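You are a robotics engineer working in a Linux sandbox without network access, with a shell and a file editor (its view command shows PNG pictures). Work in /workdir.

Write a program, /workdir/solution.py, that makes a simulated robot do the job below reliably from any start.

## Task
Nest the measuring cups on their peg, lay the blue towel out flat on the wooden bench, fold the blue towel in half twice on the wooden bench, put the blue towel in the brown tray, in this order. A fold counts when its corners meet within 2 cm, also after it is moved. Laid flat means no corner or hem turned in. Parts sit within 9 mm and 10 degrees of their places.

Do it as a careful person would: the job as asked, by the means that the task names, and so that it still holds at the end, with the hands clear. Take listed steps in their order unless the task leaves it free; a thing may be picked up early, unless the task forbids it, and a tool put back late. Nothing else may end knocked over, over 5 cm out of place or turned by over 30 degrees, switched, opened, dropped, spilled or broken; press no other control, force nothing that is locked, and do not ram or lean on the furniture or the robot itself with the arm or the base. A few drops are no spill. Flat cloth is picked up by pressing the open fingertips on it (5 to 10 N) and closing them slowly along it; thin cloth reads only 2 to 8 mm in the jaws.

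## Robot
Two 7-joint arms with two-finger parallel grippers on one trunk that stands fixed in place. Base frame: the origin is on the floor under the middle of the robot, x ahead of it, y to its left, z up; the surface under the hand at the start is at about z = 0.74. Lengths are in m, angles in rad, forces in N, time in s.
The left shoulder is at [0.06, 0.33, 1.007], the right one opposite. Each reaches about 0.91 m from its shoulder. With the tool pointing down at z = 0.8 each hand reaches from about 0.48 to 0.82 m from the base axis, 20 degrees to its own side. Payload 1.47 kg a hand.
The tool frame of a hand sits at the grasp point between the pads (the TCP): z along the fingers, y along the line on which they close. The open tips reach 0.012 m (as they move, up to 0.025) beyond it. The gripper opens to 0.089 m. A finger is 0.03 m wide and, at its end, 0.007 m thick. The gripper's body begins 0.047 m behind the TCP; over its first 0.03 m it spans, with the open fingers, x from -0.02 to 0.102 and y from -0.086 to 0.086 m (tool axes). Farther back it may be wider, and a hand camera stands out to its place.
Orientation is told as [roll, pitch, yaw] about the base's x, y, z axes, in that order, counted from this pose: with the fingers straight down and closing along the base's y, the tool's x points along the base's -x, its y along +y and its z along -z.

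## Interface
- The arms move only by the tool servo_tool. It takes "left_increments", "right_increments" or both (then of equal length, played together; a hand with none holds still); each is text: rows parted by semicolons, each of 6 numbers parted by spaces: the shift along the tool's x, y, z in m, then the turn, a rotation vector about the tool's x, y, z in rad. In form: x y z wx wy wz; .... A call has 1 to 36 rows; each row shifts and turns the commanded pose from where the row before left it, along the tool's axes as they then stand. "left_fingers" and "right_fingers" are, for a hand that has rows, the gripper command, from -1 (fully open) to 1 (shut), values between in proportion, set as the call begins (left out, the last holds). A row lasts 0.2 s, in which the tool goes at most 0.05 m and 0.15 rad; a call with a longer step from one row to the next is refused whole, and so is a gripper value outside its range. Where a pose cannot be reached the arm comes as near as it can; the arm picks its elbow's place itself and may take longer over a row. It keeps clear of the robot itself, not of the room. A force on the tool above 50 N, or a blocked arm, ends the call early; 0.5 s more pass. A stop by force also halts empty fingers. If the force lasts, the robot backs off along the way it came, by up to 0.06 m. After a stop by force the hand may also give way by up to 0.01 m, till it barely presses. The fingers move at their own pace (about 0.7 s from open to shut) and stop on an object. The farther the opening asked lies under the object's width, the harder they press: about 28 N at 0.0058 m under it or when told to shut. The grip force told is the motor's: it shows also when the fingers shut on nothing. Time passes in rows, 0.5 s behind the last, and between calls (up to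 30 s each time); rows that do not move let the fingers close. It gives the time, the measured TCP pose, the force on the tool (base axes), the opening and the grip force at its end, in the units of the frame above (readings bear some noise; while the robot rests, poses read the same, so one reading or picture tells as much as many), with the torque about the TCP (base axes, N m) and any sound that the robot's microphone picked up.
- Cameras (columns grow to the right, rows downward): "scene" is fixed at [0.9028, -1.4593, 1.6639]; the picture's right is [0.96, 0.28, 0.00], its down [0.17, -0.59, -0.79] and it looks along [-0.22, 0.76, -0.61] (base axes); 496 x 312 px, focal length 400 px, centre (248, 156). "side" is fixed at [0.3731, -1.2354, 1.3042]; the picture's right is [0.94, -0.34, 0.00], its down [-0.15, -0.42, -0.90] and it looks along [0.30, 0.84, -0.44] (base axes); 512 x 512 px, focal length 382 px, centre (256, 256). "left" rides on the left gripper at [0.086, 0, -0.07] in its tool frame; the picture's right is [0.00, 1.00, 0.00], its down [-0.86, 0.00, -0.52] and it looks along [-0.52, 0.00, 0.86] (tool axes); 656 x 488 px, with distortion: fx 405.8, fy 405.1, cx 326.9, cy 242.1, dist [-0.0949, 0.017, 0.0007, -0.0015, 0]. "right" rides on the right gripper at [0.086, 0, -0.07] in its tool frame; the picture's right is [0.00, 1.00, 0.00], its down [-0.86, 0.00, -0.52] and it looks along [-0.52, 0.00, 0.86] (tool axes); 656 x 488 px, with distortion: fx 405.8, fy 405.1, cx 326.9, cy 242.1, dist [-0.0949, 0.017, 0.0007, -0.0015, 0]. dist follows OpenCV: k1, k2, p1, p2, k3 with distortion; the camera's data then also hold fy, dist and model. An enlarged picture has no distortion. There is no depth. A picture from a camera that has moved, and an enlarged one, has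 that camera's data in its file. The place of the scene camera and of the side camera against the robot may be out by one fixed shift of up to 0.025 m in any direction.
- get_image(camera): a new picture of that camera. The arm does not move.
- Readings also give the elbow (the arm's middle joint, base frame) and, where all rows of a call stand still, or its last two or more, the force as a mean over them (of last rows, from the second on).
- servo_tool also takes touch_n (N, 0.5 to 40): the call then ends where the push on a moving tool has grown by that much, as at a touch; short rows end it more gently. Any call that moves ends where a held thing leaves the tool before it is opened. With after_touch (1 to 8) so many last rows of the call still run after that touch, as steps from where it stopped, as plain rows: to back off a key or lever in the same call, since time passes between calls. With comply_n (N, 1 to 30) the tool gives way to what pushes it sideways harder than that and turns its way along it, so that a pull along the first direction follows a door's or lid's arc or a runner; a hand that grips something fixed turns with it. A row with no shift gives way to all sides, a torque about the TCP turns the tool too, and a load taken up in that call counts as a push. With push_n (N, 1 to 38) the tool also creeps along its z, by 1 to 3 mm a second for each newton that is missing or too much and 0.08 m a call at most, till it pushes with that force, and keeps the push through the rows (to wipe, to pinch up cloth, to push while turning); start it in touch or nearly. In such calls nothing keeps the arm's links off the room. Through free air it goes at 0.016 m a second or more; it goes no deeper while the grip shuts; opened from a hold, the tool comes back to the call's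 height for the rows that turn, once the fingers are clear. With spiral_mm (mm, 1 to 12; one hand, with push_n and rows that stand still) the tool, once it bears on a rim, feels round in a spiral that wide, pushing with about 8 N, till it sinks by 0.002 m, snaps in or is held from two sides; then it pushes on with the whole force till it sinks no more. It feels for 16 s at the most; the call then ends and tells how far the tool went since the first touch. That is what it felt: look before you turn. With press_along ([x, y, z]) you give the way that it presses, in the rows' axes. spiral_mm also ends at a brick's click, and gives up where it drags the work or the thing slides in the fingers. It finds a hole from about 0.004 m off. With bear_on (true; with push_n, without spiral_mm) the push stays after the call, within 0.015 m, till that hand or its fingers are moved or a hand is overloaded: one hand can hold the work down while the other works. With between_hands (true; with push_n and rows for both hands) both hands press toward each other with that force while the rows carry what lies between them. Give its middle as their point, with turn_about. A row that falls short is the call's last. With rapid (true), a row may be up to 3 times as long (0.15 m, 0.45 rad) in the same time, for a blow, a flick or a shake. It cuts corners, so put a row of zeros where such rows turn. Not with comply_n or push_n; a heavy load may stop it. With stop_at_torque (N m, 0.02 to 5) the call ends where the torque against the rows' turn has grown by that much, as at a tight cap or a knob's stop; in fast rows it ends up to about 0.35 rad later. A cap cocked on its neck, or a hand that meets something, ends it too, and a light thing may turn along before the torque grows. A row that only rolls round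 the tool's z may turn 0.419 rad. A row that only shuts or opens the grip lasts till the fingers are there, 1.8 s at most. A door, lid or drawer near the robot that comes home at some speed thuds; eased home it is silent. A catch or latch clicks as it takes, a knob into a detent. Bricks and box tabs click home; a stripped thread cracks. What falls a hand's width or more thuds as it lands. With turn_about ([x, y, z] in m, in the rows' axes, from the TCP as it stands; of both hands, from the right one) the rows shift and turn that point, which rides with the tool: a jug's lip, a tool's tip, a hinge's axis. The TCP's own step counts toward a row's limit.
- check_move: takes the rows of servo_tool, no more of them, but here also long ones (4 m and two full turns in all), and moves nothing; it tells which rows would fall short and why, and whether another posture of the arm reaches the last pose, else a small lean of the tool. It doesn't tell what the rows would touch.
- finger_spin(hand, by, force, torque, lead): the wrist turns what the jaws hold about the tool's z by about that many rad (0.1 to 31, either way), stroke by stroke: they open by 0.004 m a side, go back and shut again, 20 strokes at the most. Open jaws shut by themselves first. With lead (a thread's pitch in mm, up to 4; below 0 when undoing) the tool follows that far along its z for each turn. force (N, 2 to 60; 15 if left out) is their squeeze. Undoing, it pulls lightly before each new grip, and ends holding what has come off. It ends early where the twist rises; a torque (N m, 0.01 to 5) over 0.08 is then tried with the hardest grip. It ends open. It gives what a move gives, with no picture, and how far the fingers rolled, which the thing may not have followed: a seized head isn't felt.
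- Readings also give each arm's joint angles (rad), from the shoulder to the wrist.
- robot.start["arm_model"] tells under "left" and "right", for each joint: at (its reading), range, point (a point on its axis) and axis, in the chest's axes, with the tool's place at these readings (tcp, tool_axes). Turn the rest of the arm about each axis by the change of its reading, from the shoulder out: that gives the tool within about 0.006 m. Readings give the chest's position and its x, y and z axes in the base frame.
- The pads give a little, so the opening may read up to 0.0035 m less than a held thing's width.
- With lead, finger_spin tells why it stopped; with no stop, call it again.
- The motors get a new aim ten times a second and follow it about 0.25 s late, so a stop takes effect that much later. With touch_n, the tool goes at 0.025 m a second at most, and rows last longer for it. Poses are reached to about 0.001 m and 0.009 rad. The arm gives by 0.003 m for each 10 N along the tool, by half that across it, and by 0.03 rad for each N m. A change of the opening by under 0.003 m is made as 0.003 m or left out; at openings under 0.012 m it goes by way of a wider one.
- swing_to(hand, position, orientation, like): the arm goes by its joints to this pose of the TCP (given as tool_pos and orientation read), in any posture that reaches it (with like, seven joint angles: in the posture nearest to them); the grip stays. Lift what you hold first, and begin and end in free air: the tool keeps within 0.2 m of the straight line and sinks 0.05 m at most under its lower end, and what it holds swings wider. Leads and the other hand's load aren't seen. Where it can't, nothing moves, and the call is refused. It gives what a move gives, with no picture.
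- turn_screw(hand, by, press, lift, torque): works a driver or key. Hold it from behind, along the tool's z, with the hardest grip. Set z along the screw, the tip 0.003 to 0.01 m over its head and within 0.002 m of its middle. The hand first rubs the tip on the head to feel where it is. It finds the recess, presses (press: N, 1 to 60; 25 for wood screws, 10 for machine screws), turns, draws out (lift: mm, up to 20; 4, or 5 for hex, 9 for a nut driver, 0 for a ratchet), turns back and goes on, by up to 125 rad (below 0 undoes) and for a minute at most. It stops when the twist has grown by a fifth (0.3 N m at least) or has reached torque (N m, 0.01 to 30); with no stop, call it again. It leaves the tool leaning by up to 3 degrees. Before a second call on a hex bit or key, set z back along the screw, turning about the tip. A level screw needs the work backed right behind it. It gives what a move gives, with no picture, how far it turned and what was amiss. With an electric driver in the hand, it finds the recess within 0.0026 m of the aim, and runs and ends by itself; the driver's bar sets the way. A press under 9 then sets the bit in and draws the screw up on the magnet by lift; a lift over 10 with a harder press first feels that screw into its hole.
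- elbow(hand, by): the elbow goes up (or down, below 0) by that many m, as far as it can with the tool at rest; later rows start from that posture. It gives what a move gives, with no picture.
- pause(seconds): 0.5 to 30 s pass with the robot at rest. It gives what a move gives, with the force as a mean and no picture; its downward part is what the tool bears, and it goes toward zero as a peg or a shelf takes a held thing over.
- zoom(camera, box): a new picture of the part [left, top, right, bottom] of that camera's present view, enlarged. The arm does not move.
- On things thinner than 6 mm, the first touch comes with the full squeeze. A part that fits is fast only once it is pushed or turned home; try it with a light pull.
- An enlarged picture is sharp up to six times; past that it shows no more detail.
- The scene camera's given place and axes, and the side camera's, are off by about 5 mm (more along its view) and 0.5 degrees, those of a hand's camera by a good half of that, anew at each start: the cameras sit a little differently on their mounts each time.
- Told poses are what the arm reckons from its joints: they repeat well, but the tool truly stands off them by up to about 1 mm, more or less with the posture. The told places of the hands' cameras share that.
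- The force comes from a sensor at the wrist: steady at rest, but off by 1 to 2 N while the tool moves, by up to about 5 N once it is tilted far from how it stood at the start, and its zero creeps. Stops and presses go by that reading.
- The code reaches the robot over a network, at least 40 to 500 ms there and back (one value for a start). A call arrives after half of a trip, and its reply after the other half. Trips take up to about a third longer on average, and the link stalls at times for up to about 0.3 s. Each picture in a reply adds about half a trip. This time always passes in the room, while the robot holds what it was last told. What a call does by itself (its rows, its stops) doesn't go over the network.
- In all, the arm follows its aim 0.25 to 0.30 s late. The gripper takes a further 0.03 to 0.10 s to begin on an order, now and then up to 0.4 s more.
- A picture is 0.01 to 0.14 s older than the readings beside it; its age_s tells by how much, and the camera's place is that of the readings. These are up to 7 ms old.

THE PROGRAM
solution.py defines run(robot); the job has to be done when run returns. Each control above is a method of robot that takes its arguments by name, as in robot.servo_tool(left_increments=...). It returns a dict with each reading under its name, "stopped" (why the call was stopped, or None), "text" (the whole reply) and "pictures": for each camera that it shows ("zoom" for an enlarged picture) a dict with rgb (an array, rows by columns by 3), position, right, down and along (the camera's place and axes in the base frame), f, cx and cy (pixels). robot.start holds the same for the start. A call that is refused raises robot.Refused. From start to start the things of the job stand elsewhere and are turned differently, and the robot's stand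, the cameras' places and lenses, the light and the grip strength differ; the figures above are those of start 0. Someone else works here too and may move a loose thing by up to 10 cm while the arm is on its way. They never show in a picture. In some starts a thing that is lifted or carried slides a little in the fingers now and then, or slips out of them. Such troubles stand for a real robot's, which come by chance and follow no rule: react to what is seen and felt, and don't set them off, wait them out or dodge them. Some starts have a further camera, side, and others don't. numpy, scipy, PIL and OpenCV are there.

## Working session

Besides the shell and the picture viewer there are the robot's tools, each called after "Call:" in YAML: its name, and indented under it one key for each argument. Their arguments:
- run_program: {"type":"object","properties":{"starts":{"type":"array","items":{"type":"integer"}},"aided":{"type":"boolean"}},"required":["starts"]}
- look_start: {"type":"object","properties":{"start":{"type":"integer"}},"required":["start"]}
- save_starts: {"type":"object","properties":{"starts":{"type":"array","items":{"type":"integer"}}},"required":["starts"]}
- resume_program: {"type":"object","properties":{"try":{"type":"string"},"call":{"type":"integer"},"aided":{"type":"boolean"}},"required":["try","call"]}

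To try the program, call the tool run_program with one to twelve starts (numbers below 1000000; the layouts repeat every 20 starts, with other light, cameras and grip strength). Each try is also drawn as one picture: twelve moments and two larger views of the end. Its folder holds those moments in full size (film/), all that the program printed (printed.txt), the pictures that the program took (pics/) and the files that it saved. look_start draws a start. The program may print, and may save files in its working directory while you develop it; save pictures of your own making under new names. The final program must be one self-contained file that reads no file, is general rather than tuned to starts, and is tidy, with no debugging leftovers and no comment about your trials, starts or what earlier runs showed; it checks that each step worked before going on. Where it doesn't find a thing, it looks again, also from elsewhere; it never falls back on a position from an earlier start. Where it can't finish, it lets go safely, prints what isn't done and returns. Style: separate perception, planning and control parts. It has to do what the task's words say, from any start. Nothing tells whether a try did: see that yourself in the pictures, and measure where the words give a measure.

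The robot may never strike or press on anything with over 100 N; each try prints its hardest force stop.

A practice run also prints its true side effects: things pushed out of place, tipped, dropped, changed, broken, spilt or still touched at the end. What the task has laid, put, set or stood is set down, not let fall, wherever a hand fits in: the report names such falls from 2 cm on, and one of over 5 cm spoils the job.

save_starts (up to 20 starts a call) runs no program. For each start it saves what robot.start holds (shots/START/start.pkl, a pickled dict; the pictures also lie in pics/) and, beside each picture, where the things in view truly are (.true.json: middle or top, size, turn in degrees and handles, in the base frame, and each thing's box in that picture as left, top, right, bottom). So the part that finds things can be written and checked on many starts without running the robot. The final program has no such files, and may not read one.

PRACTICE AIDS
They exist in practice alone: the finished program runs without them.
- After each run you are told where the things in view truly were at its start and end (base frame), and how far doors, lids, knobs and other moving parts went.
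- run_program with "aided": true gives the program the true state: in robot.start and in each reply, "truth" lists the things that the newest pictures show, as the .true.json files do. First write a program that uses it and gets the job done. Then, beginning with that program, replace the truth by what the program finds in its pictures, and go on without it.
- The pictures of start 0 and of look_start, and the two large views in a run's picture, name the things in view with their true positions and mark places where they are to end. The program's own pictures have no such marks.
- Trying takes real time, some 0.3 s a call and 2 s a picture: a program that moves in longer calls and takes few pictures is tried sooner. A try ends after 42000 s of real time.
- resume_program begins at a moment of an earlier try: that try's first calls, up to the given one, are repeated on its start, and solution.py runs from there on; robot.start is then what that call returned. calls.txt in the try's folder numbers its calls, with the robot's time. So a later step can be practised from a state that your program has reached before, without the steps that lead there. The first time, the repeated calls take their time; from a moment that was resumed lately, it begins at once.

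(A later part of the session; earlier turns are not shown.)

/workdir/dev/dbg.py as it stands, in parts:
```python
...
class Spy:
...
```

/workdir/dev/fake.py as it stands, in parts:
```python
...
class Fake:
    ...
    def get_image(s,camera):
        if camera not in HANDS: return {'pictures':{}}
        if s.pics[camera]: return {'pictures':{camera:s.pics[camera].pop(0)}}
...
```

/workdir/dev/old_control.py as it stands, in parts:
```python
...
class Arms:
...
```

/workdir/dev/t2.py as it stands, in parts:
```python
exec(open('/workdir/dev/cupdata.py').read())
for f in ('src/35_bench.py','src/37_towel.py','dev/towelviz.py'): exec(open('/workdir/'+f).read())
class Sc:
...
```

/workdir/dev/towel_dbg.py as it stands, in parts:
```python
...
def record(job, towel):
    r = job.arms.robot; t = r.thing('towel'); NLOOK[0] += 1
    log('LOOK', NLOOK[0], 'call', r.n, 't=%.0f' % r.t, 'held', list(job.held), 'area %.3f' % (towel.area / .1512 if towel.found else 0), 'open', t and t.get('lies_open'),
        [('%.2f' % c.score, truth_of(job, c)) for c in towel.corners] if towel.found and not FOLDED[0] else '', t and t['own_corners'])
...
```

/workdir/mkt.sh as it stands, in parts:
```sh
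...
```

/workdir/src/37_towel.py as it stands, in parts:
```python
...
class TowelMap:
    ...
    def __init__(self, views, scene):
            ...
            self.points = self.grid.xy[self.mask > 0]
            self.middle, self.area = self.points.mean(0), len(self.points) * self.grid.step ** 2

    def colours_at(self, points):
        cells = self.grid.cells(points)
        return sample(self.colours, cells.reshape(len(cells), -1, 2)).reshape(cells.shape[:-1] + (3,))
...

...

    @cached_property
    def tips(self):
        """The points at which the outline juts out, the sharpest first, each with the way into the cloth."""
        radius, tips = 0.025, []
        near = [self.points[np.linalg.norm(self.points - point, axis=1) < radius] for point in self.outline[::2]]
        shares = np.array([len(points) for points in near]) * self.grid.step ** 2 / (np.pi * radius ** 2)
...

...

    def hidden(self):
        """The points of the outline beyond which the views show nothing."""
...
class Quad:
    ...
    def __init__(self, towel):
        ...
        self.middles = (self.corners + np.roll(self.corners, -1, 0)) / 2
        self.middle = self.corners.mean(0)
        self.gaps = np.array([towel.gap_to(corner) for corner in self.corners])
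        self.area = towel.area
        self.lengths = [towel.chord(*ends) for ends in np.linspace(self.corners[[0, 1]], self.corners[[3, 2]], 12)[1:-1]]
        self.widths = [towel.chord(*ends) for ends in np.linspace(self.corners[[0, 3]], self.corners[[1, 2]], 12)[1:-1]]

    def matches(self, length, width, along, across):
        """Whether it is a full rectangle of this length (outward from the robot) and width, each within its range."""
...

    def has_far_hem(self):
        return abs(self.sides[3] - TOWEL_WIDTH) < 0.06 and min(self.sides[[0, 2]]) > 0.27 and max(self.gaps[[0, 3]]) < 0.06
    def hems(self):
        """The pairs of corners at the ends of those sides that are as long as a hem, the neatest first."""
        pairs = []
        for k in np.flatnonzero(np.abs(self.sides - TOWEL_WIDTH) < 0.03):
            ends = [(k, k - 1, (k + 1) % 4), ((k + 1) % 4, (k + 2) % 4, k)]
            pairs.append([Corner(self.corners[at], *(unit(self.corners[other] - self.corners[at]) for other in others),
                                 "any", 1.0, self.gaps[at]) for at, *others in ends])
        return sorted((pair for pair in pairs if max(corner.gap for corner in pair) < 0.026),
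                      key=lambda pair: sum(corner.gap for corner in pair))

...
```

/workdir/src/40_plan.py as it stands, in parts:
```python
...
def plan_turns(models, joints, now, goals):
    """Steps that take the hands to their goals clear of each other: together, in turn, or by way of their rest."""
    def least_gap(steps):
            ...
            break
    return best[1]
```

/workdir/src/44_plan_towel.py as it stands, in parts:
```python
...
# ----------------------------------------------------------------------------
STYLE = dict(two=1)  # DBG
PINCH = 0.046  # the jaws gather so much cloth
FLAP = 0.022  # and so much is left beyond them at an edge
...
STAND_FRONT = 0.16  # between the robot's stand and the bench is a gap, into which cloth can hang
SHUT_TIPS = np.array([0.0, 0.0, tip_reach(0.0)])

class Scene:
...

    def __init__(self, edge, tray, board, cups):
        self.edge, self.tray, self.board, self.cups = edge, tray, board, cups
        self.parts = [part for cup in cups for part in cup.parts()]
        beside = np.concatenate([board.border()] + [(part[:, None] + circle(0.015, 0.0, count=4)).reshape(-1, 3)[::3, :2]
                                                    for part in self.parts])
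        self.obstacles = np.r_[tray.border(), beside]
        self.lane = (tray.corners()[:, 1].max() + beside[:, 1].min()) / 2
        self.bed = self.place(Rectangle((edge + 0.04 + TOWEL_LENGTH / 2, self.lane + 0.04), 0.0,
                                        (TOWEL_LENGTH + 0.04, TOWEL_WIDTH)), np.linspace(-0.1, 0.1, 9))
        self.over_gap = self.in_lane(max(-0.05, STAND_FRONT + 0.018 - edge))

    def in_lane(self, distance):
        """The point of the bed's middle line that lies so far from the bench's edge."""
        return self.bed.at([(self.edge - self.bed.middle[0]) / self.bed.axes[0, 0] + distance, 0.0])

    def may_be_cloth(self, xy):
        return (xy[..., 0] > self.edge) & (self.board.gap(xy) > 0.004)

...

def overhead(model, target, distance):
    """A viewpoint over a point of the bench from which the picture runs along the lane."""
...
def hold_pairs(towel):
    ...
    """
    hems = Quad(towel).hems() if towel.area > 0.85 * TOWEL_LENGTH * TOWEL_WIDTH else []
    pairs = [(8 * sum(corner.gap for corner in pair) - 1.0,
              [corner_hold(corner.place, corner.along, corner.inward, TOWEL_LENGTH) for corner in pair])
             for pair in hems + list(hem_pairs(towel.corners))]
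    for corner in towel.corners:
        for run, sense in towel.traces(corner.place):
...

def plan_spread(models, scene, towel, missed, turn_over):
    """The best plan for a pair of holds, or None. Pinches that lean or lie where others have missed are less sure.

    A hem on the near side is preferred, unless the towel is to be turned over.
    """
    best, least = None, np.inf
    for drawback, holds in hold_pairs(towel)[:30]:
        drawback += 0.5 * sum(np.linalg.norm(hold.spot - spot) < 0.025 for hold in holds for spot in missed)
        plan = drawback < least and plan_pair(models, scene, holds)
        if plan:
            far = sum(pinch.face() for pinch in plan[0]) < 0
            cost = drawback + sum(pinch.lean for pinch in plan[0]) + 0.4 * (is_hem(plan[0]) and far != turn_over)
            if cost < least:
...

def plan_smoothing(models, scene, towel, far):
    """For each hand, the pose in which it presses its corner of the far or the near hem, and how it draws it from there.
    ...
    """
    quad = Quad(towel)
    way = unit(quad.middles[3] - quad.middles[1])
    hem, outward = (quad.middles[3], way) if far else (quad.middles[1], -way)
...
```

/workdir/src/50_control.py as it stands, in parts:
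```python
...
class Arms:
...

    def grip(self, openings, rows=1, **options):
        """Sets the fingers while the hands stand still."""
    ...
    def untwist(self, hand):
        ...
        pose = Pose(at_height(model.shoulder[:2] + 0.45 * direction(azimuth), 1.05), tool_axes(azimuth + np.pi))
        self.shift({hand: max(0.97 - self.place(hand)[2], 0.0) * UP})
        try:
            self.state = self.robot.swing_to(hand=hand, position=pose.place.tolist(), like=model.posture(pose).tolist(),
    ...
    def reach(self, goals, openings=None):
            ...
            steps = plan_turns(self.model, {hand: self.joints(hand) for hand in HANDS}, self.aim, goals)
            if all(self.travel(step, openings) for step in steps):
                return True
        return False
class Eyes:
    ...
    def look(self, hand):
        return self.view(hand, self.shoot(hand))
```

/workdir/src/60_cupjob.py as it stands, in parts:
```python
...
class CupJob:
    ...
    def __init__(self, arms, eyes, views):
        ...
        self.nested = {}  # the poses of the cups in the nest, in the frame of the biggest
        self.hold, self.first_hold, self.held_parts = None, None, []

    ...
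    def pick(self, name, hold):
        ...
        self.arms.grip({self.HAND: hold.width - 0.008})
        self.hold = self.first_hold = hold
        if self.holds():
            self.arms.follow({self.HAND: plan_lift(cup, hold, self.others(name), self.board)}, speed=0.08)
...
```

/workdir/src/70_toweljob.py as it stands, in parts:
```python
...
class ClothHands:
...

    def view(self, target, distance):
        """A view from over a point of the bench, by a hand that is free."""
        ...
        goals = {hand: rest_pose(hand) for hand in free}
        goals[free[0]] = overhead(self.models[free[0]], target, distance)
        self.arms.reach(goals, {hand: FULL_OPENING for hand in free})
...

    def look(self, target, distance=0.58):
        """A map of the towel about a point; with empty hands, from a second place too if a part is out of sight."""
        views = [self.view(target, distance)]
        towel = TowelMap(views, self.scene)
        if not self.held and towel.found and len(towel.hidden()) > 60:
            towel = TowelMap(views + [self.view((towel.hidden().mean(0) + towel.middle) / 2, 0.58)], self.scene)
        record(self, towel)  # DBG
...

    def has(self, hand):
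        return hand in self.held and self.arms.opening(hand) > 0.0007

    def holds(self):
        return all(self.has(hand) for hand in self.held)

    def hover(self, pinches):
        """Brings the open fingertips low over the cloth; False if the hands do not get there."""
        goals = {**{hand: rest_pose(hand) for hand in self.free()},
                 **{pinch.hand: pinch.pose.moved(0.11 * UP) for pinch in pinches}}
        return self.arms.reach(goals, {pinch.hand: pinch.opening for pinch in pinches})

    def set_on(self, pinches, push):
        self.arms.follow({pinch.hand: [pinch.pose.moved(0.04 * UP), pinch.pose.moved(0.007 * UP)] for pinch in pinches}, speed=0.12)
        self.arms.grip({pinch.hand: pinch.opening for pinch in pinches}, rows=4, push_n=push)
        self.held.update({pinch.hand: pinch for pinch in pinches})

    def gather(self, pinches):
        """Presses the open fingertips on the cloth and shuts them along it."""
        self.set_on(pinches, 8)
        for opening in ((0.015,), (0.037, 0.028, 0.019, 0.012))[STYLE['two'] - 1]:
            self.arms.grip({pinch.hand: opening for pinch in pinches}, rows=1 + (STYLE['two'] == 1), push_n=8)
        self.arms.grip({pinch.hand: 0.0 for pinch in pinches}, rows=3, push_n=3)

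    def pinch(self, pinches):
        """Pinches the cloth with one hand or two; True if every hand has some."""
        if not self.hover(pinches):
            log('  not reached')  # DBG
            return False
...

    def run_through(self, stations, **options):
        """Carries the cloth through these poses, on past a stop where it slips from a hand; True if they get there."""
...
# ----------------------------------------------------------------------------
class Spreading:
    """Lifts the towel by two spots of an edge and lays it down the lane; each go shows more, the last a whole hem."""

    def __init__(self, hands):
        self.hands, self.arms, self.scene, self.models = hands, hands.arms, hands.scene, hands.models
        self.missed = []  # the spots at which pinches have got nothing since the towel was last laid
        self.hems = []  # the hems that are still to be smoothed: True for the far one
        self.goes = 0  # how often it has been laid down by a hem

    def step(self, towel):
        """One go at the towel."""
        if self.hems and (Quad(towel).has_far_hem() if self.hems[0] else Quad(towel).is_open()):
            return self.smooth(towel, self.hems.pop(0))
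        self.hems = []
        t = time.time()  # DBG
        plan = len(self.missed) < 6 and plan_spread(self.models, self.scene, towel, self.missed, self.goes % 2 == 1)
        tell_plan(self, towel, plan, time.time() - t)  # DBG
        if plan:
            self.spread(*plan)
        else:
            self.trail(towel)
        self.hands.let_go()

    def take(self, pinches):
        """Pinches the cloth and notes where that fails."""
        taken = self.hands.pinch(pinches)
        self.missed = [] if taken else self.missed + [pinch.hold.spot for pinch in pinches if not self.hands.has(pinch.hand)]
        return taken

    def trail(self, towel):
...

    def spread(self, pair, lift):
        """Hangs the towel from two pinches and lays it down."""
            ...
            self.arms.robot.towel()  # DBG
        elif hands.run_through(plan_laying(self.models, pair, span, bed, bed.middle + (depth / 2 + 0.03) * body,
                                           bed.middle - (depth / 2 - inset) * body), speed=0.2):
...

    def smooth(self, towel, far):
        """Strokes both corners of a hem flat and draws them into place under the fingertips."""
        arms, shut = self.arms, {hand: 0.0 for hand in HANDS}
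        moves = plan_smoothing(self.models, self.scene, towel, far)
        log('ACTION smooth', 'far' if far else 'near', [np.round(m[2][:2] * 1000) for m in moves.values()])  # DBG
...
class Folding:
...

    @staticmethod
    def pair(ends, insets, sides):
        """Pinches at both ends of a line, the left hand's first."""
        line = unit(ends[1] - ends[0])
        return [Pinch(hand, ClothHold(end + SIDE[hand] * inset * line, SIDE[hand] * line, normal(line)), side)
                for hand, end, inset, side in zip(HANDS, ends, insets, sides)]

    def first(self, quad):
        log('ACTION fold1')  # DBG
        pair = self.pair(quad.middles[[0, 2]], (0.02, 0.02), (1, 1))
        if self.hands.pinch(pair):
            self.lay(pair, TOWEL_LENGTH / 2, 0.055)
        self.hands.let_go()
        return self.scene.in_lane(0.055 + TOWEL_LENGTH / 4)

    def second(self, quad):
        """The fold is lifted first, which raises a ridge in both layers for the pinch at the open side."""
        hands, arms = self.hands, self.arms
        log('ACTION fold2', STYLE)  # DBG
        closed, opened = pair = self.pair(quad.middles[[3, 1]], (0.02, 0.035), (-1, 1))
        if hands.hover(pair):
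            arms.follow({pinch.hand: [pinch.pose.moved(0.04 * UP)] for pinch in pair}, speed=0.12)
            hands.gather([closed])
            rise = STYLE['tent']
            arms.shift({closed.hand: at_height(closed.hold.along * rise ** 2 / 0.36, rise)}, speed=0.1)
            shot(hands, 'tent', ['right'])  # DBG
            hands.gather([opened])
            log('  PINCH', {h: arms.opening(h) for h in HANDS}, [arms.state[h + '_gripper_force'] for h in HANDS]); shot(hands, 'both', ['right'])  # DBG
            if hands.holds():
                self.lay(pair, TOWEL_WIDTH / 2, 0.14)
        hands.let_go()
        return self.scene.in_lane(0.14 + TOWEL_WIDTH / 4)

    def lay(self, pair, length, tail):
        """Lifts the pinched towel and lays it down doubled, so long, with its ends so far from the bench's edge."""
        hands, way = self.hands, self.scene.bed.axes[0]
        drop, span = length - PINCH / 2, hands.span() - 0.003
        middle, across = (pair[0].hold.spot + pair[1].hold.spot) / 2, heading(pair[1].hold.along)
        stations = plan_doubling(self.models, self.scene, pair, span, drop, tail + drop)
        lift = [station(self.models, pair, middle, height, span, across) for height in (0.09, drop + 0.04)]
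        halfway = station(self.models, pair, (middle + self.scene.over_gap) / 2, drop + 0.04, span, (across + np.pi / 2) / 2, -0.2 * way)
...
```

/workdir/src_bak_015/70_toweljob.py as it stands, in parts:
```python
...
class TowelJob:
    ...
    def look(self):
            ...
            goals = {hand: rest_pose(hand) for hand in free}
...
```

```bash
cd /workdir && python3 - <<'E'
import re
def sub(f, a, b, n=1):
    s=open(f).read(); assert s.count(a)>=1, (f,a); assert n==0 or s.count(a)==n, (f,a,s.count(a)); open(f,'w').write(s.replace(a,b))
# ---- perception
f='src/37_towel.py'
sub(f,'''            self.middle, self.area = self.points.mean(0), len(self.points) * self.grid.step ** 2

''','''            self.middle, self.area = self.points.mean(0), len(self.points) * self.grid.step ** 2
            self.is_spread = self.area > 0.85 * TOWEL_LENGTH * TOWEL_WIDTH

''')
sub(f,'''    def hidden(self):''','''    @cached_property
    def quad(self):
        return Quad(self)

    def hidden(self):''')
sub(f,'''        self.middle = self.corners.mean(0)
''','')
sub(f,'''        self.area = towel.area
''','')
s=open(f).read(); a=s.index('    def matches(self'); b=s.index('    def has_far_hem')
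s=s[:a]+'''    def matches(self, length, width, under, over, gap):
        """Whether it is a full rectangle of this length (outward from the robot) and width, with no corner missing."""
        errors = np.r_[np.subtract(self.lengths, length), np.subtract(self.widths, width)]
        return -under < errors.min() and errors.max() < over and self.gaps.max() < gap

    def is_flat(self, slack=0.0):
        return self.matches(TOWEL_LENGTH, TOWEL_WIDTH, 0.011 + 2 * slack, 0.02, 0.012 + slack)

    def is_half(self, slack=0.0):
        return self.matches(TOWEL_LENGTH / 2, TOWEL_WIDTH - 0.0, 0.01 + slack, 0.015 + slack, 0.013 + slack)

    def is_quarter(self, slack=0.0, turned=False):
        sides = (TOWEL_WIDTH / 2, TOWEL_LENGTH / 2)[::-1 if turned else 1]
        return self.matches(*sides, 0.01 + slack, 0.016 + slack, 0.0125 + slack)

'''.replace(' - 0.0,',',')+s[b:]
s=s.replace("for corner in pair) < 0.026),","for corner in pair) < 0.045),")
s+='''

def stripes_area(view, place):
    """The area of the towel's blue stripes that a view shows within a rectangle of the bench."""
    grid = Grid(0.005, place.middle - 0.3, place.middle + 0.3)
    blue, _ = grid.likeness([view], CLOTH_Z, ("blue",))
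    return float(((blue > 0.6) & (place.gap(grid.xy) < 0)).sum()) * grid.step ** 2
'''
open(f,'w').write(s)
# ---- planning
f='src/40_plan.py'
sub(f,'''    """Steps that take the hands to their goals clear of each other: together, in turn, or by way of their rest."""''',
'''    """Steps that take the hands to their goals together, in turn or by way of their rest; None if they would meet."""''')
sub(f,'''    return best[1]
''','''    return best[1] if best[0] > min(0.005, clearance(models, now) - 0.003) else None
''')
f='src/50_control.py'
sub(f,'''            if all(self.travel(step, openings) for step in steps):
''','''            if steps is None:
                log('  NO WAY', {h: g.place for h, g in goals.items()})  # DBG
                break
            if all(self.travel(step, openings) for step in steps):
''')
sub(f,'''        return self.view(hand, self.shoot(hand))
''','''        return self.view(hand, self.shoot(hand))

    def overview(self):
        return View(self.arms.robot.get_image(camera="scene")["pictures"]["scene"])

    def seek(self, hand, find, places):
        """Looks from over one place after the other till find makes out its thing in the views; None if it never does."""
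        views = []
        for place in places:
            self.arms.reach({hand: overhead(self.arms.model[hand], np.asarray(place), 0.58)}, {hand: FULL_OPENING})
            views.append(self.look(hand))
            thing = find(views)
            if thing:
                return thing
        return None
''')
f='src/44_plan_towel.py'
sub(f,"STYLE = dict(two=1)  # DBG\n","")
sub(f,"SHUT_TIPS =","LANE = 0.4  # the width that the towel and the hands need between the tray and the cups\nSHUT_TIPS =")
s=open(f).read(); a=s.index('    def __init__(self, edge, tray, board, cups):'); b=s.index('    def in_lane(')
s=s[:a]+'''    def __init__(self, edge, tray, board, cups):
        self.edge, self.board, self.cups = edge, board, cups
        self.parts = [part for cup in cups for part in cup.parts()]
        self.beside = np.concatenate([board.border()] + [(part[::3, None] + circle(0.015, 0.0, count=4)).reshape(-1, 3)[:, :2]
                                                         for part in self.parts])
        self.note_tray(tray)

    def note_tray(self, tray):
        """Keeps the tray's place, and lays out the lane and in it the bed on which the towel is to lie."""
        self.tray, self.obstacles = tray, np.r_[tray.border(), self.beside]
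        right, left = tray.corners()[:, 1].max(), self.beside[:, 1].min()
        self.lane, self.lane_width = (left + right) / 2, left - right
        self.bed = self.place(Rectangle((self.edge + 0.04 + TOWEL_LENGTH / 2, self.lane + 0.04), 0.0,
                                        (TOWEL_LENGTH + 0.04, TOWEL_WIDTH)), np.linspace(-0.1, 0.1, 9))
        self.over_gap = self.in_lane(max(-0.05, STAND_FRONT + 0.018 - self.edge))

'''+s[b:]
open(f,'w').write(s)
sub(f,'''    hems = Quad(towel).hems() if towel.area > 0.85 * TOWEL_LENGTH * TOWEL_WIDTH else []
    pairs = [(8 * sum(corner.gap for corner in pair) - 1.0,
              [corner_hold(corner.place, corner.along, corner.inward, TOWEL_LENGTH) for corner in pair])
             for pair in hems + list(hem_pairs(towel.corners))]
''','''    pairs = []
    for pair in (towel.quad.hems() if towel.is_spread else []) + list(hem_pairs(towel.corners)):
        gaps = [corner.gap for corner in pair]
        deeper = np.clip(1.5 * (max(gaps) - 0.016), 0.0, 0.022)
        pairs.append((8 * sum(gaps) - 1.0,
                      [corner_hold(corner.at(deeper, 0.0), corner.along, corner.inward, TOWEL_LENGTH) for corner in pair]))
''')
sub(f,'''def plan_spread(models, scene, towel, missed, turn_over):
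    """The best plan for a pair of holds, or None. Pinches that lean or lie where others have missed are less sure.

    A hem on the near side is preferred, unless the towel is to be turned over.
    """''','''def plan_spread(models, scene, towel, missed, wish):
    """The best plan for a pair of holds, or None. Pinches that lean or lie where others have missed are less sure.

    The wish is for the "near" hem, for the "far" one, which turns the towel over, or for an "edge", which turns it round.
    """''')
sub(f,'''    for drawback, holds in hold_pairs(towel)[:30]:
''','''    for drawback, holds in hold_pairs(towel)[:30]:
        drawback += 1.5 * (wish == "edge" and all(hold.depth for hold in holds))
''')
sub(f,'0.4 * (is_hem(plan[0]) and far != turn_over)','0.5 * (is_hem(plan[0]) and far != (wish == "far"))')
sub(f,'''def plan_smoothing(models, scene, towel, far):''','''def plan_smoothing(models, scene, quad, far):''')
sub(f,'''    quad = Quad(towel)
    way = unit(quad.middles[3]''','''    way = unit(quad.middles[3]''')
s=open(f).read()
s+='''

def plan_shove(model, tray, by):
    """Poses of the open fingertips before the tray's right wall and after they have pushed it so far to the left."""
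    way = np.sign(by) * tray.axes[1]
    touch = tray.at([0.0, 0.003 - tray.size[1] / 2]) - 0.018 * way
    ways = [[tips_pose(xy, 0.017, side * way, opening=FULL_OPENING) for xy in (touch - 0.02 * way, touch + [0.0, by])]
            for side in (1, -1)]
    return min(ways, key=lambda poses: max(model.strain(pose) for pose in poses))
'''
open(f,'w').write(s)
# ---- control
f='src/70_toweljob.py'
s=open(f).read()
a=s.index('    def set_on(self'); b=s.index('    def pinch(self, pinches)')
s=s[:a]+'''    def set_on(self, pinches, push):
        """Presses the open fingertips on the cloth."""
        self.arms.follow({pinch.hand: [pinch.pose.moved(0.04 * UP)] for pinch in pinches}, speed=0.12,
                         openings={pinch.hand: pinch.opening for pinch in pinches})
        self.arms.follow({pinch.hand: [pinch.pose.moved(0.007 * UP)] for pinch in pinches}, speed=0.06)
        self.arms.grip({pinch.hand: pinch.opening for pinch in pinches}, rows=4, push_n=push)
        self.held.update({pinch.hand: pinch for pinch in pinches})

    def gather(self, pinches):
        """Presses the open fingertips on the cloth and shuts them slowly along it."""
        self.set_on(pinches, 8)
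        for opening in (0.037, 0.028, 0.019, 0.012):
            self.arms.grip({pinch.hand: opening for pinch in pinches}, push_n=8)
        self.arms.grip({pinch.hand: 0.0 for pinch in pinches}, rows=3, push_n=3)

'''+s[b:]
s=s.replace('''    def holds(self):
        return all(self.has(hand) for hand in self.held)
''','''    def holds(self):
        return all(self.has(hand) for hand in self.held)

    def is_clean(self, hand):
        """Whether the jaws hold a plain ridge; a thinner or a bunched one may slip out."""
        return 0.0018 < self.arms.opening(hand) < 0.008
''')
s=s.replace('''    def run_through(self''','''    def set_down(self):
        """Lets go over the bench, so that nothing can slide into the gap."""
        short = max([self.scene.edge - self.tips(hand)[0] for hand in self.held], default=0.0)
        if short > 0:
            self.arms.shift({hand: np.array([short + 0.08, 0.0, 0.01]) for hand in self.held}, speed=0.1)
        self.let_go()

    def run_through(self''')
a=s.index('class Spreading:'); b=s.index('    def take(self')
s=s[:a]+'''class Spreading:
    """Lifts the towel by two spots of an edge and lays it down the lane; each go shows more, the last a whole hem."""

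    def __init__(self, hands):
        self.hands, self.arms, self.scene, self.models = hands, hands.arms, hands.scene, hands.models
        self.missed = []  # the spots at which pinches have got nothing since the towel was last laid
        self.hems = []  # the hems that are still to be smoothed: True for the far one
        self.retries = 0  # how often it has been taken up again though it lay spread

    def is_done(self, towel):
        slack = np.clip(0.002 * (self.retries - 3), 0.0, 0.01)
        return not self.hems and towel.quad.is_flat(slack) and self.scene.tray.gap(towel.outline).min() > 0

    def step(self, towel):
        """One go at the towel."""
        if self.hems and (towel.quad.has_far_hem() if self.hems[0] else towel.quad.is_flat(0.01)):
            return self.smooth(towel.quad, self.hems.pop(0))
        wish = ("far", "near", "edge")[self.retries % 3] if towel.is_spread else "near"
        self.hems, self.retries = [], self.retries + towel.is_spread
        t = time.time()  # DBG
        plan = len(self.missed) < 6 and plan_spread(self.models, self.scene, towel, self.missed, wish)
        tell_plan(self, towel, plan, time.time() - t)  # DBG
        if plan:
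            self.spread(*plan, towel.is_spread)
        else:
            self.trail(towel)
        self.hands.set_down()

'''+s[b:]
a=s.index('    def spread(self'); b=s.index('        elif hands.run_through(plan_laying')
s=s[:a]+'''    def spread(self, pair, lift, was_spread):
        """Hangs the towel from two pinches and lays it down.

        A hem is let go beyond the bench's edge, which later wipes it flat, if enough cloth lies on the bench to bear it.
        """
        hands, inset = self.hands, FLAP + PINCH / 2
        if not (self.take(pair) and hands.run_through(lift)):
            return
        span = hands.stretch(TOWEL_WIDTH - 2 * INSET * is_hem(pair)) - 0.002 if hands.holds() else hands.span()
        span = min(span, self.scene.lane_width - 0.07)
        bed = plan_bed(self.scene, pair, span)
        body, depth = trails_away(pair) * bed.axes[0], bed.size[0]
        if is_hem(pair) and hands.holds():
            way = plan_laying(self.models, pair, span, bed, bed.middle + 0.21 * body, self.scene.over_gap, -0.5 * body)
            far_half = Rectangle(self.scene.in_lane(0.36), 0.0, (0.28, LANE))
            if hands.run_through(way, speed=0.2) and (was_spread and hands.holds()
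                                                      or stripes_area(hands.eyes.overview(), far_half) > 0.004):
                self.hems = [True, False]
                hands.let_go()
'''+s[b:]
s=s.replace('''    def smooth(self, towel, far):''','''    def smooth(self, quad, far):''').replace('plan_smoothing(self.models, self.scene, towel, far)','plan_smoothing(self.models, self.scene, quad, far)')
a=s.index('    @staticmethod\n    def pair(')
s=s[:a]+'''    @staticmethod
    def pair(ends, insets, sides, openings):
        """Pinches at both ends of a line, the left hand's first."""
        line = unit(ends[1] - ends[0])
        return [Pinch(hand, ClothHold(end + SIDE[hand] * inset * line, SIDE[hand] * line, normal(line)), side, opening)
                for hand, end, inset, side, opening in zip(HANDS, ends, insets, sides, openings)]

    def first(self, quad):
        """Folds the flat towel; like the next steps, it gives the place where the towel should then lie."""
        log('ACTION fold1')  # DBG
        pair = self.pair(quad.middles[[0, 2]], (INSET, INSET), (1, 1), (PINCH, PINCH))
        if self.hands.pinch(pair) and all(self.hands.is_clean(hand) for hand in HANDS):
            self.lay(pair, TOWEL_LENGTH / 2, 0.055)
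        self.hands.set_down()
        return self.scene.in_lane(0.055 + TOWEL_LENGTH / 4)

    def second(self, quad):
        """Lifts the first fold at its middle, which raises both layers into a ridge that the other hand clasps."""
        hands, arms = self.hands, self.arms
        log('ACTION fold2')  # DBG
        closed, loose = pair = self.pair(quad.middles[[3, 1]], (INSET, 0.03), (-1, 1), (PINCH, 0.085))
        if hands.hover(pair):
            arms.follow({pinch.hand: [pinch.pose.moved(0.05 * UP)] for pinch in pair}, speed=0.12)
            measure(hands, pair, 'before')  # DBG
            if any(self.gather(closed) for _ in range(2)):
                arms.shift({closed.hand: at_height(0.018 * closed.hold.along, 0.08)}, speed=0.1)
                shot(hands, 'tent', ['right'])  # DBG
                measure(hands, pair, 'tent')  # DBG
                if any(self.clasp(loose, height) for height in (0.007, 0.012, 0.017)) and hands.holds():
                    shot(hands, 'both', ['right'])  # DBG
                    measure(hands, pair, 'both')  # DBG
                    self.lay(pair, TOWEL_WIDTH / 2, 0.14)
        hands.set_down()
        return self.scene.in_lane(0.14 + TOWEL_WIDTH / 4)

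    def gather(self, pinch):
        if pinch.hand in self.hands.held:
            self.arms.grip({pinch.hand: pinch.opening})
        self.hands.gather([pinch])
        log('  CLOSED', self.arms.opening(pinch.hand))  # DBG
        return self.hands.is_clean(pinch.hand)

    def clasp(self, pinch, height):
        """Shuts the fingers on a standing ridge, with their tips so high over the bench."""
        self.arms.move(pinch.hand, tips_pose(pinch.hold.spot, height, pinch.side * pinch.hold.along), pinch.opening, speed=0.1)
        self.hands.held[pinch.hand] = pinch
        for opening, rows in ((0.05, 1), (0.02, 1), (0.0, 2)):
            self.arms.grip({pinch.hand: opening}, rows=rows)
        log('  CLASP', self.arms.opening(pinch.hand))  # DBG
        return self.hands.is_clean(pinch.hand)

    def lay(self, pair, length, tail):
        """Lifts the pinched towel and lays it down doubled, so long, with its ends so far from the bench's edge."""
        hands, way = self.hands, self.scene.bed.axes[0]
        drop, span = length - PINCH / 2, hands.span() - 0.003
        middle, across = (pair[0].hold.spot + pair[1].hold.spot) / 2, heading(pair[1].hold.along)
        stations = plan_doubling(self.models, self.scene, pair, span, drop, tail + drop)
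        lift = [station(self.models, pair, middle, height, span, across) for height in (0.09, drop + 0.04)]
        halfway = station(self.models, pair, (middle + self.scene.over_gap) / 2, drop + 0.04, span, (across + np.pi / 2) / 2, -0.2 * way)
        if hands.run_through(lift, speed=0.12) and hands.holds() and hands.run_through([halfway, stations[0]], speed=0.12):
            self.arms.pause(1.0)
            peek(hands, 'hang')  # DBG
            if hands.holds() and hands.run_through(stations[1:], speed=0.1):
                peek(hands, 'laid')  # DBG
                self.arms.grip({hand: 0.04 for hand in HANDS})
                self.arms.shift({hand: at_height(0.035 * way, 0.01) for hand in HANDS}, speed=0.08)
                hands.let_go(0.04)

    def put_away(self, quad):
        """Scoops up the middle of the last fold and draws the towel after it into the tray."""
        hands, arms, tray = self.hands, self.arms, self.scene.tray
        edge = unit(quad.corners[0] - quad.corners[3])
        way = -normal(edge)
        pinch = Pinch("right", ClothHold(quad.middles[3] - 0.0075 * way, edge, -way), 1, 0.045, -0.22 * way)
        log('ACTION carry', pinch.hold.spot, way)  # DBG
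        if hands.hover([pinch]):
            hands.set_on([pinch], 5)
            for opening, rows in ((0.03, 1), (0.016, 1), (0.0, 3)):
                shift = at_height(-np.cos(pinch.lean) * way * (arms.opening("right") - opening) / 2, 0.0)
                arms.follow({"right": [arms.aim["right"].moved(shift)] * rows}, openings={"right": opening}, push_n=5)
            arms.shift({"right": 0.02 * UP}, speed=0.1)
            log('  SCOOP', arms.opening('right'))  # DBG
            shot(hands, 'scooped', ['right'])  # DBG
            if hands.is_clean("right"):
                hands.run_through([{"right": pinch.carried(self.models["right"], xy, height, angle + np.pi / 2, -0.3 * direction(angle))}
                                   for xy, height, angle in plan_drag(hands.tips("right")[:2], way, tray)], speed=0.08)
                peek(hands, 'dragged')  # DBG
                arms.grip({"right": 0.03})
                arms.shift({"right": at_height(-0.012 * tray.axes[1], 0.015)}, speed=0.08)
        hands.let_go(0.03)
        return tray.middle


class TowelJob:
    """Takes the towel through its steps and looks at each result; where one has gone wrong it begins anew."""

    ATTEMPTS, GOES = 5, 30
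    TRAY_SEARCH = [(0.45, -0.45), (0.65, -0.35), (0.35, -0.25), (0.5, -0.65)]

    def __init__(self, hands):
        self.hands, self.arms, self.scene = hands, hands.arms, hands.scene
        self.folding = Folding(hands)
        self.done = 0  # how many of the four steps stand
        self.shoved = 0.0  # how far the tray has been pushed to the left

    def run(self):
        for attempt in range(self.ATTEMPTS):
            self.clear_lane()
            log('ATTEMPT', attempt, 'lane %.3f width %.3f' % (self.scene.lane, self.scene.lane_width), self.scene.bed.middle, self.scene.bed.angle)  # DBG
            self.attempt(0.001 * attempt ** 2)
            if self.done in (0, 4):
                break
        if self.shoved:
            self.shove(-self.shoved)

    def attempt(self, slack):
        """Goes through the steps as far as they work, with so much slack in the checks."""
        def is_stowed(towel):
            return towel.quad.is_quarter(slack + 0.004, turned=True) and self.scene.tray.gap(towel.outline).max() < 0

        self.done = 0
        towel = self.lay_flat()
        for step, has_worked in ((self.folding.first, lambda towel: towel.quad.is_half(slack)),
                                 (self.folding.second, lambda towel: towel.quad.is_quarter(slack)),
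                                 (self.put_away, is_stowed)):
            if towel:
                self.done += 1
                FOLDED[0] = self.done  # DBG
                towel = self.repeat(step, has_worked, towel)
        self.done += bool(towel)

    def repeat(self, step, has_worked, towel):
        """Takes a step, and again while it leaves the towel as it was; gives the towel's map once it has worked."""
        for _ in range(3):
            before, towel = towel.quad, self.find(step(towel.quad))
            if towel: check(self, towel, has_worked(towel))  # DBG
            if towel and has_worked(towel):
                return towel
            if not towel or np.abs(towel.quad.corners - before.corners).max() > 0.006:
                break
        return None

    def lay_flat(self):
        """The map of the towel once it lies flat, or None."""
        spreading = Spreading(self.hands)
        FOLDED[0] = 0  # DBG
        for _ in range(self.GOES):
            towel = self.find(self.scene.bed.middle)
            if towel and towel.is_spread: corner_errors(self.arms.robot, towel.quad)  # DBG
            if not towel or spreading.is_done(towel):
                return towel
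            spreading.step(towel)
        return None

    def put_away(self, quad):
        return self.folding.put_away(quad) if self.find_tray() else quad.corners.mean(0)

    def find(self, target):
        """A map of the towel, which is sought about this point first; None if it is nowhere on the bench."""
        for place in [target, self.scene.bed.middle, self.scene.tray.middle, (0.7, self.scene.lane), (0.35, self.scene.lane)]:
            towel = self.hands.look(np.asarray(place))
            if towel.found:
                return towel
        return None

    def find_tray(self):
        tray = self.hands.eyes.seek("right", find_tray, [self.scene.tray.middle] + self.TRAY_SEARCH)
        if tray:
            log('TRAY', tray.middle, round(tray.angle, 3), tray_truth(self.arms.robot))  # DBG
            self.scene.note_tray(tray)
        return tray is not None

    def clear_lane(self):
        """Pushes the tray aside for the while if the lane is too narrow."""
        for _ in range(2):
            if self.scene.lane_width < LANE - 0.012:
                before = self.scene.tray.middle[1]
                self.shove(self.scene.lane_width - LANE - 0.015)
                self.find_tray()
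                self.shoved += self.scene.tray.middle[1] - before

    def shove(self, by):
        start, end = plan_shove(self.arms.model["right"], self.scene.tray, by)
        log('ACTION shove', by)  # DBG
        if self.arms.reach({"right": start.moved(0.1 * UP)}, {"right": FULL_OPENING}):
            self.arms.move("right", start.moved(0.035 * UP))
            if self.arms.move("right", start, touch_n=5):
                self.arms.move("right", end, touch_n=15)
                self.arms.move("right", self.arms.aim["right"].toward(start, 0.1))
        self.hands.lift_clear(["right"])
'''
s=s.replace("    def look(self, target, distance=0.58):","    def look(self, target):").replace("views = [self.view(target, distance)]","views = [self.view(target)]").replace("towel.middle) / 2, 0.58)]","towel.middle) / 2)]").replace("def view(self, target, distance):","def view(self, target):").replace("overhead(self.models[free[0]], target, distance)","overhead(self.models[free[0]], target)")
open(f,'w').write(s)
sub('src/44_plan_towel.py','def overhead(model, target, distance):','def overhead(model, target, distance=0.58):')
sub('src/50_control.py','np.asarray(place), 0.58)}','np.asarray(place))}')
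E
grep -n "\.middle\b" dev/towel_dbg.py; grep -n "free\b\|free()" src/70_toweljob.py; sed -n 1,45p src/70_toweljob.py
```

```text
17:    y = job.scene.lane if not towel.found or abs(towel.middle[1] - job.scene.lane) < 0.15 else towel.middle[1]
43:        K = np.array(t['own_corners']); k = np.linalg.norm(K[:, None, :2] - q.corners, axis=2).argmin(1); inward = np.sign(q.middle - q.corners[k])
44:        log('  CORNERS', np.round(np.c_[(K[:, :2] - q.corners[k]) * inward, K[:, 2] - 0.741] * 1000).astype(int).tolist(), 'near', [int(x) for x in np.flatnonzero(K[:, 0] < q.middle[0])])
54:    log('SCENE edge %.3f lane %.3f' % (edge, scene.lane), scene.bed.middle, scene.bed.angle)
13:    def free(self):
28:        """A view from over a point of the bench, by a hand that is free."""
29:        free = self.free()
30:        self.lift_clear(free)
31:        goals = {hand: rest_pose(hand) for hand in free}
32:        goals[free[0]] = overhead(self.models[free[0]], target)
33:        self.arms.reach(goals, {hand: FULL_OPENING for hand in free})
34:        view = self.eyes.look(free[0])
59:        goals = {**{hand: rest_pose(hand) for hand in self.free()},


# ----------------------------------------------------------------------------
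# Control: handling cloth
# ----------------------------------------------------------------------------
class ClothHands:
    """Looks at the towel, pinches it and carries it; held tells which hand has which pinch."""

    def __init__(self, arms, eyes, scene):
        self.arms, self.eyes, self.scene, self.models = arms, eyes, scene, arms.model
        self.held = {}

    def free(self):
        return [hand for hand in ("right", "left") if hand not in self.held]

    def tips(self, hand):
        return self.arms.pose(hand).apply(SHUT_TIPS)

    def span(self):
        return float(np.linalg.norm(self.tips("left") - self.tips("right")))

    def lift_clear(self, hands):
        lifts = {hand: 0.9 - self.arms.place(hand)[2] for hand in hands if self.arms.place(hand)[2] < 0.89}
        if lifts:
            self.arms.shift({hand: lift * UP for hand, lift in lifts.items()})

    def view(self, target):
        """A view from over a point of the bench, by a hand that is free."""
        free = self.free()
        self.lift_clear(free)
        goals = {hand: rest_pose(hand) for hand in free}
        goals[free[0]] = overhead(self.models[free[0]], target)
        self.arms.reach(goals, {hand: FULL_OPENING for hand in free})
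        view = self.eyes.look(free[0])
        view.hide(self.scene.parts)
        return view

    def look(self, target):
        """A map of the towel about a point; with empty hands, from a second place too if a part is out of sight."""
        views = [self.view(target)]
        towel = TowelMap(views, self.scene)
        if not self.held and towel.found and len(towel.hidden()) > 60:
            towel = TowelMap(views + [self.view((towel.hidden().mean(0) + towel.middle) / 2)], self.scene)
        record(self, towel)  # DBG
        return towel
```

```bash
cd /workdir && python3 - <<'E'
f='src/70_toweljob.py'
s=open(f).read()
a=s.index('    def view(self, target):'); b=s.index('    def has(self, hand):')
s=s[:a]+'''    def view(self, target):
        """A view from over a point of the bench."""
        self.lift_clear(HANDS)
        self.arms.reach({"right": overhead(self.models["right"], target), "left": rest_pose("left")},
                        {hand: FULL_OPENING for hand in HANDS})
        view = self.eyes.look("right")
        view.hide(self.scene.parts)
        return view

    def look(self, target):
        """A map of the towel about a point, from a second place too if a part is out of sight."""
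        views = [self.view(target)]
        towel = TowelMap(views, self.scene)
        if towel.found and len(towel.hidden()) > 60:
            towel = TowelMap(views + [self.view((towel.hidden().mean(0) + towel.middle) / 2)], self.scene)
        record(self, towel)  # DBG
        return towel

'''+s[b:]
s=s.replace('''    def free(self):
        return [hand for hand in ("right", "left") if hand not in self.held]

''','')
s=s.replace('''        goals = {**{hand: rest_pose(hand) for hand in self.free()},
                 **{pinch.hand: pinch.pose.moved(0.11 * UP) for pinch in pinches}}
''','''        goals = {hand: rest_pose(hand) for hand in ("right", "left")}
        goals.update({pinch.hand: pinch.pose.moved(0.11 * UP) for pinch in pinches})
''')
a=s.index('    def attempt(self, slack):'); b=s.index('    def lay_flat(self):')
s=s[:a]+'''    def attempt(self, slack):
        """Goes through the steps as far as they work; one that leaves the towel's shape as it was is tried again."""
        steps = [self.folding.first, self.folding.second, self.put_away]
        towel, failures = self.lay_flat(), 0
        self.done = int(towel is not None)
        while towel and self.done < 4 and failures < 3:
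            FOLDED[0] = self.done  # DBG
            towel = self.find(steps[self.done - 1](towel.quad))
            if towel: check(self, towel, self.stage(towel, slack))  # DBG
            stage = self.stage(towel, slack) if towel else 0
            if stage == self.done + 1:
                self.done += 1
            elif stage == self.done:
                failures += 1
            else:
                break

    def stage(self, towel, slack):
        """How many steps the towel's shape shows to be done, with so much slack in the measures."""
        quad = towel.quad
        if quad.is_quarter(slack + 0.004, turned=True) and self.scene.tray.gap(towel.outline).max() < 0:
            return 4
        return 3 if quad.is_quarter(slack) else 2 if quad.is_half(slack) else 1 if quad.is_flat(slack) else 0

'''+s[b:]
open(f,'w').write(s)
f='src/90_run.py'
s=open(f).read()
s+='''

class Job:
    """The whole job, each step only after the one before has worked."""

    STEPS = ("nest the measuring cups", "lay the towel flat", "fold the towel in half", "fold it in half again",
             "put the towel in the tray")
    BOARD_SEARCH = [(0.45, 0.3), (0.65, 0.3), (0.45, 0.5)]

    def __init__(self, robot):
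        self.arms = Arms(robot)
        self.eyes = Eyes(self.arms)
        self.cups, self.towel = None, None

    def run(self):
        views = survey(self.arms, self.eyes)
        self.cups = CupJob(self.arms, self.eyes, views["left"])
        edge, tray = find_bench_edge(views["left"] + views["right"]), find_tray(views["right"])
        self.arms.reach({"right": rest_pose("right")})
        if SKIP_CUPS(self): self.cups.run = lambda: True  # DBG
        if not self.cups.run():
            return
        log('CUPS True')  # DBG
        board = self.cups.board or self.eyes.seek("left", find_board, self.BOARD_SEARCH)
        tray = self.eyes.seek("right", find_tray, ([tray.middle] if tray else []) + TowelJob.TRAY_SEARCH)
        if board and tray:
            log('TRAY', tray.middle, round(tray.angle, 3), tray_truth(self.arms.robot))  # DBG
            scene = Scene(edge, tray, board, [cup for cup in self.cups.cups.values() if cup])
            log('SCENE edge %.3f lane %.3f' % (edge, scene.lane), scene.bed.middle, scene.bed.angle)  # DBG
            self.towel = TowelJob(ClothHands(self.arms, self.eyes, scene))
            self.towel.run()

    def withdraw(self):
        """Sets down what is still held and takes the hands clear."""
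        if self.cups and self.cups.hold:
            self.cups.set_down(self.cups.held)
        if self.towel:
            self.towel.hands.set_down()
        self.arms.lift(HANDS, 0.9)
        self.arms.reach({hand: rest_pose(hand) for hand in HANDS})

    def undone(self):
        nested = self.cups is not None and len(self.cups.nested) == len(INNER_CUPS)
        return self.STEPS[nested + (self.towel.done if self.towel else 0):]


def run(robot):
    robot = Spy(robot)  # DBG
    job = Job(robot)
    for part in (job.run, job.withdraw):
        try:
            part()
        except robot.Refused as refusal:
            print("The robot refused a move:", refusal)
    print("Not done: " + ", ".join(job.undone()) + "." if job.undone() else "The job is done.")
    log('END', job.undone(), 't=%.0f' % robot.t)  # DBG
'''
open(f,'w').write(s)
import re
def sub(f, a, b, n=1):
    s=open(f).read(); assert s.count(a)>=1, (f,a); assert n==0 or s.count(a)==n, (f,a,s.count(a)); open(f,'w').write(s.replace(a,b))
f='src/70_toweljob.py'
sub(f,'''    def lift_clear(self, hands):
        lifts = {hand: 0.9 - self.arms.place(hand)[2] for hand in hands if self.arms.place(hand)[2] < 0.89}
        if lifts:
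            self.arms.shift({hand: lift * UP for hand, lift in lifts.items()})

''','')
s=open(f).read()
s=s.replace('self.hands.lift_clear(','self.arms.lift(').replace('self.lift_clear(','self.arms.lift(')
open(f,'w').write(s)
sub('src/90_run.py','self.arms.lift(HANDS, 0.9)','self.arms.lift(HANDS)')
sub('src/50_control.py','''    def grip(self, openings''','''    def lift(self, hands, height=0.9):
        """Takes these hands straight up till they are clear of all that stands on the bench."""
        lifts = {hand: (height - self.place(hand)[2]) * UP for hand in hands if self.place(hand)[2] < height - 0.01}
        if lifts:
            self.shift(lifts)

    def grip(self, openings''')
sub('src/50_control.py','''        self.shift({hand: max(0.97 - self.place(hand)[2], 0.0) * UP})
''','''        self.lift([hand], 0.97)
''')
f='src/60_cupjob.py'
sub(f,"self.hold, self.first_hold, self.held_parts = None, None, []","self.held, self.hold, self.first_hold, self.held_parts = None, None, None, []")
sub(f,"        self.hold = self.first_hold = hold\n","        self.held, self.hold, self.first_hold = name, hold, hold\n")
s=open('dev/towel_dbg.py').read()
s=s.replace("np.sign(q.middle - q.corners[k])","np.sign(q.corners.mean(0) - q.corners[k])").replace("K[:, 0] < q.middle[0])])","K[:, 0] < q.corners[:, 0].mean())], 'flat', q.is_flat())")
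s=s.replace("'held', list(job.held),","'held []',")
s+='''
def SKIP_CUPS(job): return type(job.arms.robot._r).__name__ == 'Fake'
def tray_truth(r):
    t = r.thing('brown tray'); return t and (t['centre'], round(np.radians(t['yaw'] + 90), 3))
def check(job, towel, stage):
    fold_errors(job.arms.robot, ('fold1', 'fold2', 'tray')[job.done - 1]); log('RESULT', job.done, '->', stage, 't=%.0f' % job.arms.robot.t)
    if job.done >= 2 and stage >= 3 and CLOSEUP:
        c = towel.quad.corners[2 if job.done == 2 else 1]
        job.arms.reach({'right': overhead(job.arms.model['right'], 0.8 * c + 0.2 * towel.middle, 0.22)}); job.eyes.look('right'); log('CLOSEUP call', job.arms.robot.n)
CLOSEUP = True
def measure(hands, pair, tag):
    t = hands.arms.robot.thing('towel')
    if not t: return
    K = np.array(t['own_corners']); h = pair[1].hold
    left = normal(h.along); d = np.c_[(K[:, :2] - h.spot) @ left, (K[:, :2] - h.spot) @ h.along, K[:, 2] - 0.741] * 1000
    log('  M', tag, 'y', d[:, 0].round().astype(int).tolist(), 'x', d[:, 1].round().astype(int).tolist(), 'z', d[:, 2].round().astype(int).tolist(), 'op', hands.arms.opening('left'), hands.arms.opening('right'))
'''
open('dev/towel_dbg.py','w').write(s)
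E
touch dev/empty.py; ./mkt.sh dev/empty.py; P=035_start6/pics; python3 - <<'E'
s=open('/workdir/dev/fake.py').read()
s=s.replace("if camera not in HANDS: return {'pictures':{}}","if camera not in HANDS: return {'pictures':{'scene':load_pic(sorted(glob.glob('/workdir/runs/035_start6/pics/*_scene.png'))[4])}}")
open('/workdir/dev/fake.py','w').write(s)
E
ls runs/035_start6/pics | tr '\n' ' '
```

```text
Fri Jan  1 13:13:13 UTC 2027
000_left.json 000_left.png 000_right.json 000_right.png 000_scene.json 000_scene.png 000_side.json 000_side.png 001_left.json 001_left.png 002_right.json 002_right.png 004_left.json 004_left.png 005_right.json 005_right.png 008_left.json 008_left.png 009_right.json 009_right.png 011_left.json 011_left.png 012_right.json 012_right.png 016_left.json 016_left.png 020_left.json 020_left.png 025_left.json 025_left.png 028_left.json 028_left.png 030_left.json 030_left.png 038_left.json 038_left.png 040_left.json 040_left.png 046_left.json 046_left.png 051_left.json 051_left.png 054_left.json 054_left.png 056_left.json 056_left.png 064_left.json 064_left.png 066_left.json 066_left.png 070_left.json 070_left.png 075_left.json 075_left.png 078_left.json 078_left.png 080_left.json 080_left.png 087_left.json 087_left.png 090_left.json 090_left.png 093_left.json 093_left.png 098_left.json 098_left.png 101_left.json 101_left.png 103_left.json 103_left.png 110_left.json 110_left.png 112_right.json 112_right.png 122_scene.json 122_scene.png 131_right.json 131_right.png 141_scene.json 141_scene.png 150_right.json 150_right.png 160_scene.json 160_scene.png 162_scene.json 162_scene.png 166_right.json 166_right.png 177_right.json 177_right.png 184_right.json 184_right.png 194_zoom.json 194_zoom.png 196_zoom.json 196_zoom.png 198_zoom.json 198_zoom.png 204_right.json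 204_right.png 213_right.json 213_right.png 217_right.json 217_right.png 221_zoom.json 221_zoom.png 223_zoom.json 223_zoom.png 225_zoom.json 225_zoom.png 234_right.json 234_right.png 242_right.json 242_right.png 246_zoom.json 246_zoom.png 252_right.json 252_right.png 261_scene.json 261_scene.png 269_right.json 269_right.png 278_scene.json 278_scene.png 286_right.json 286_right.png 296_right.json 296_right.png 305_scene.json 305_scene.png 313_right.json 313_right.png 322_scene.json 322_scene.png 324_scene.json 324_scene.png 328_right.json 328_right.png 338_right.json 338_right.png 346_scene.json 346_scene.png 348_scene.json 348_scene.png 
```

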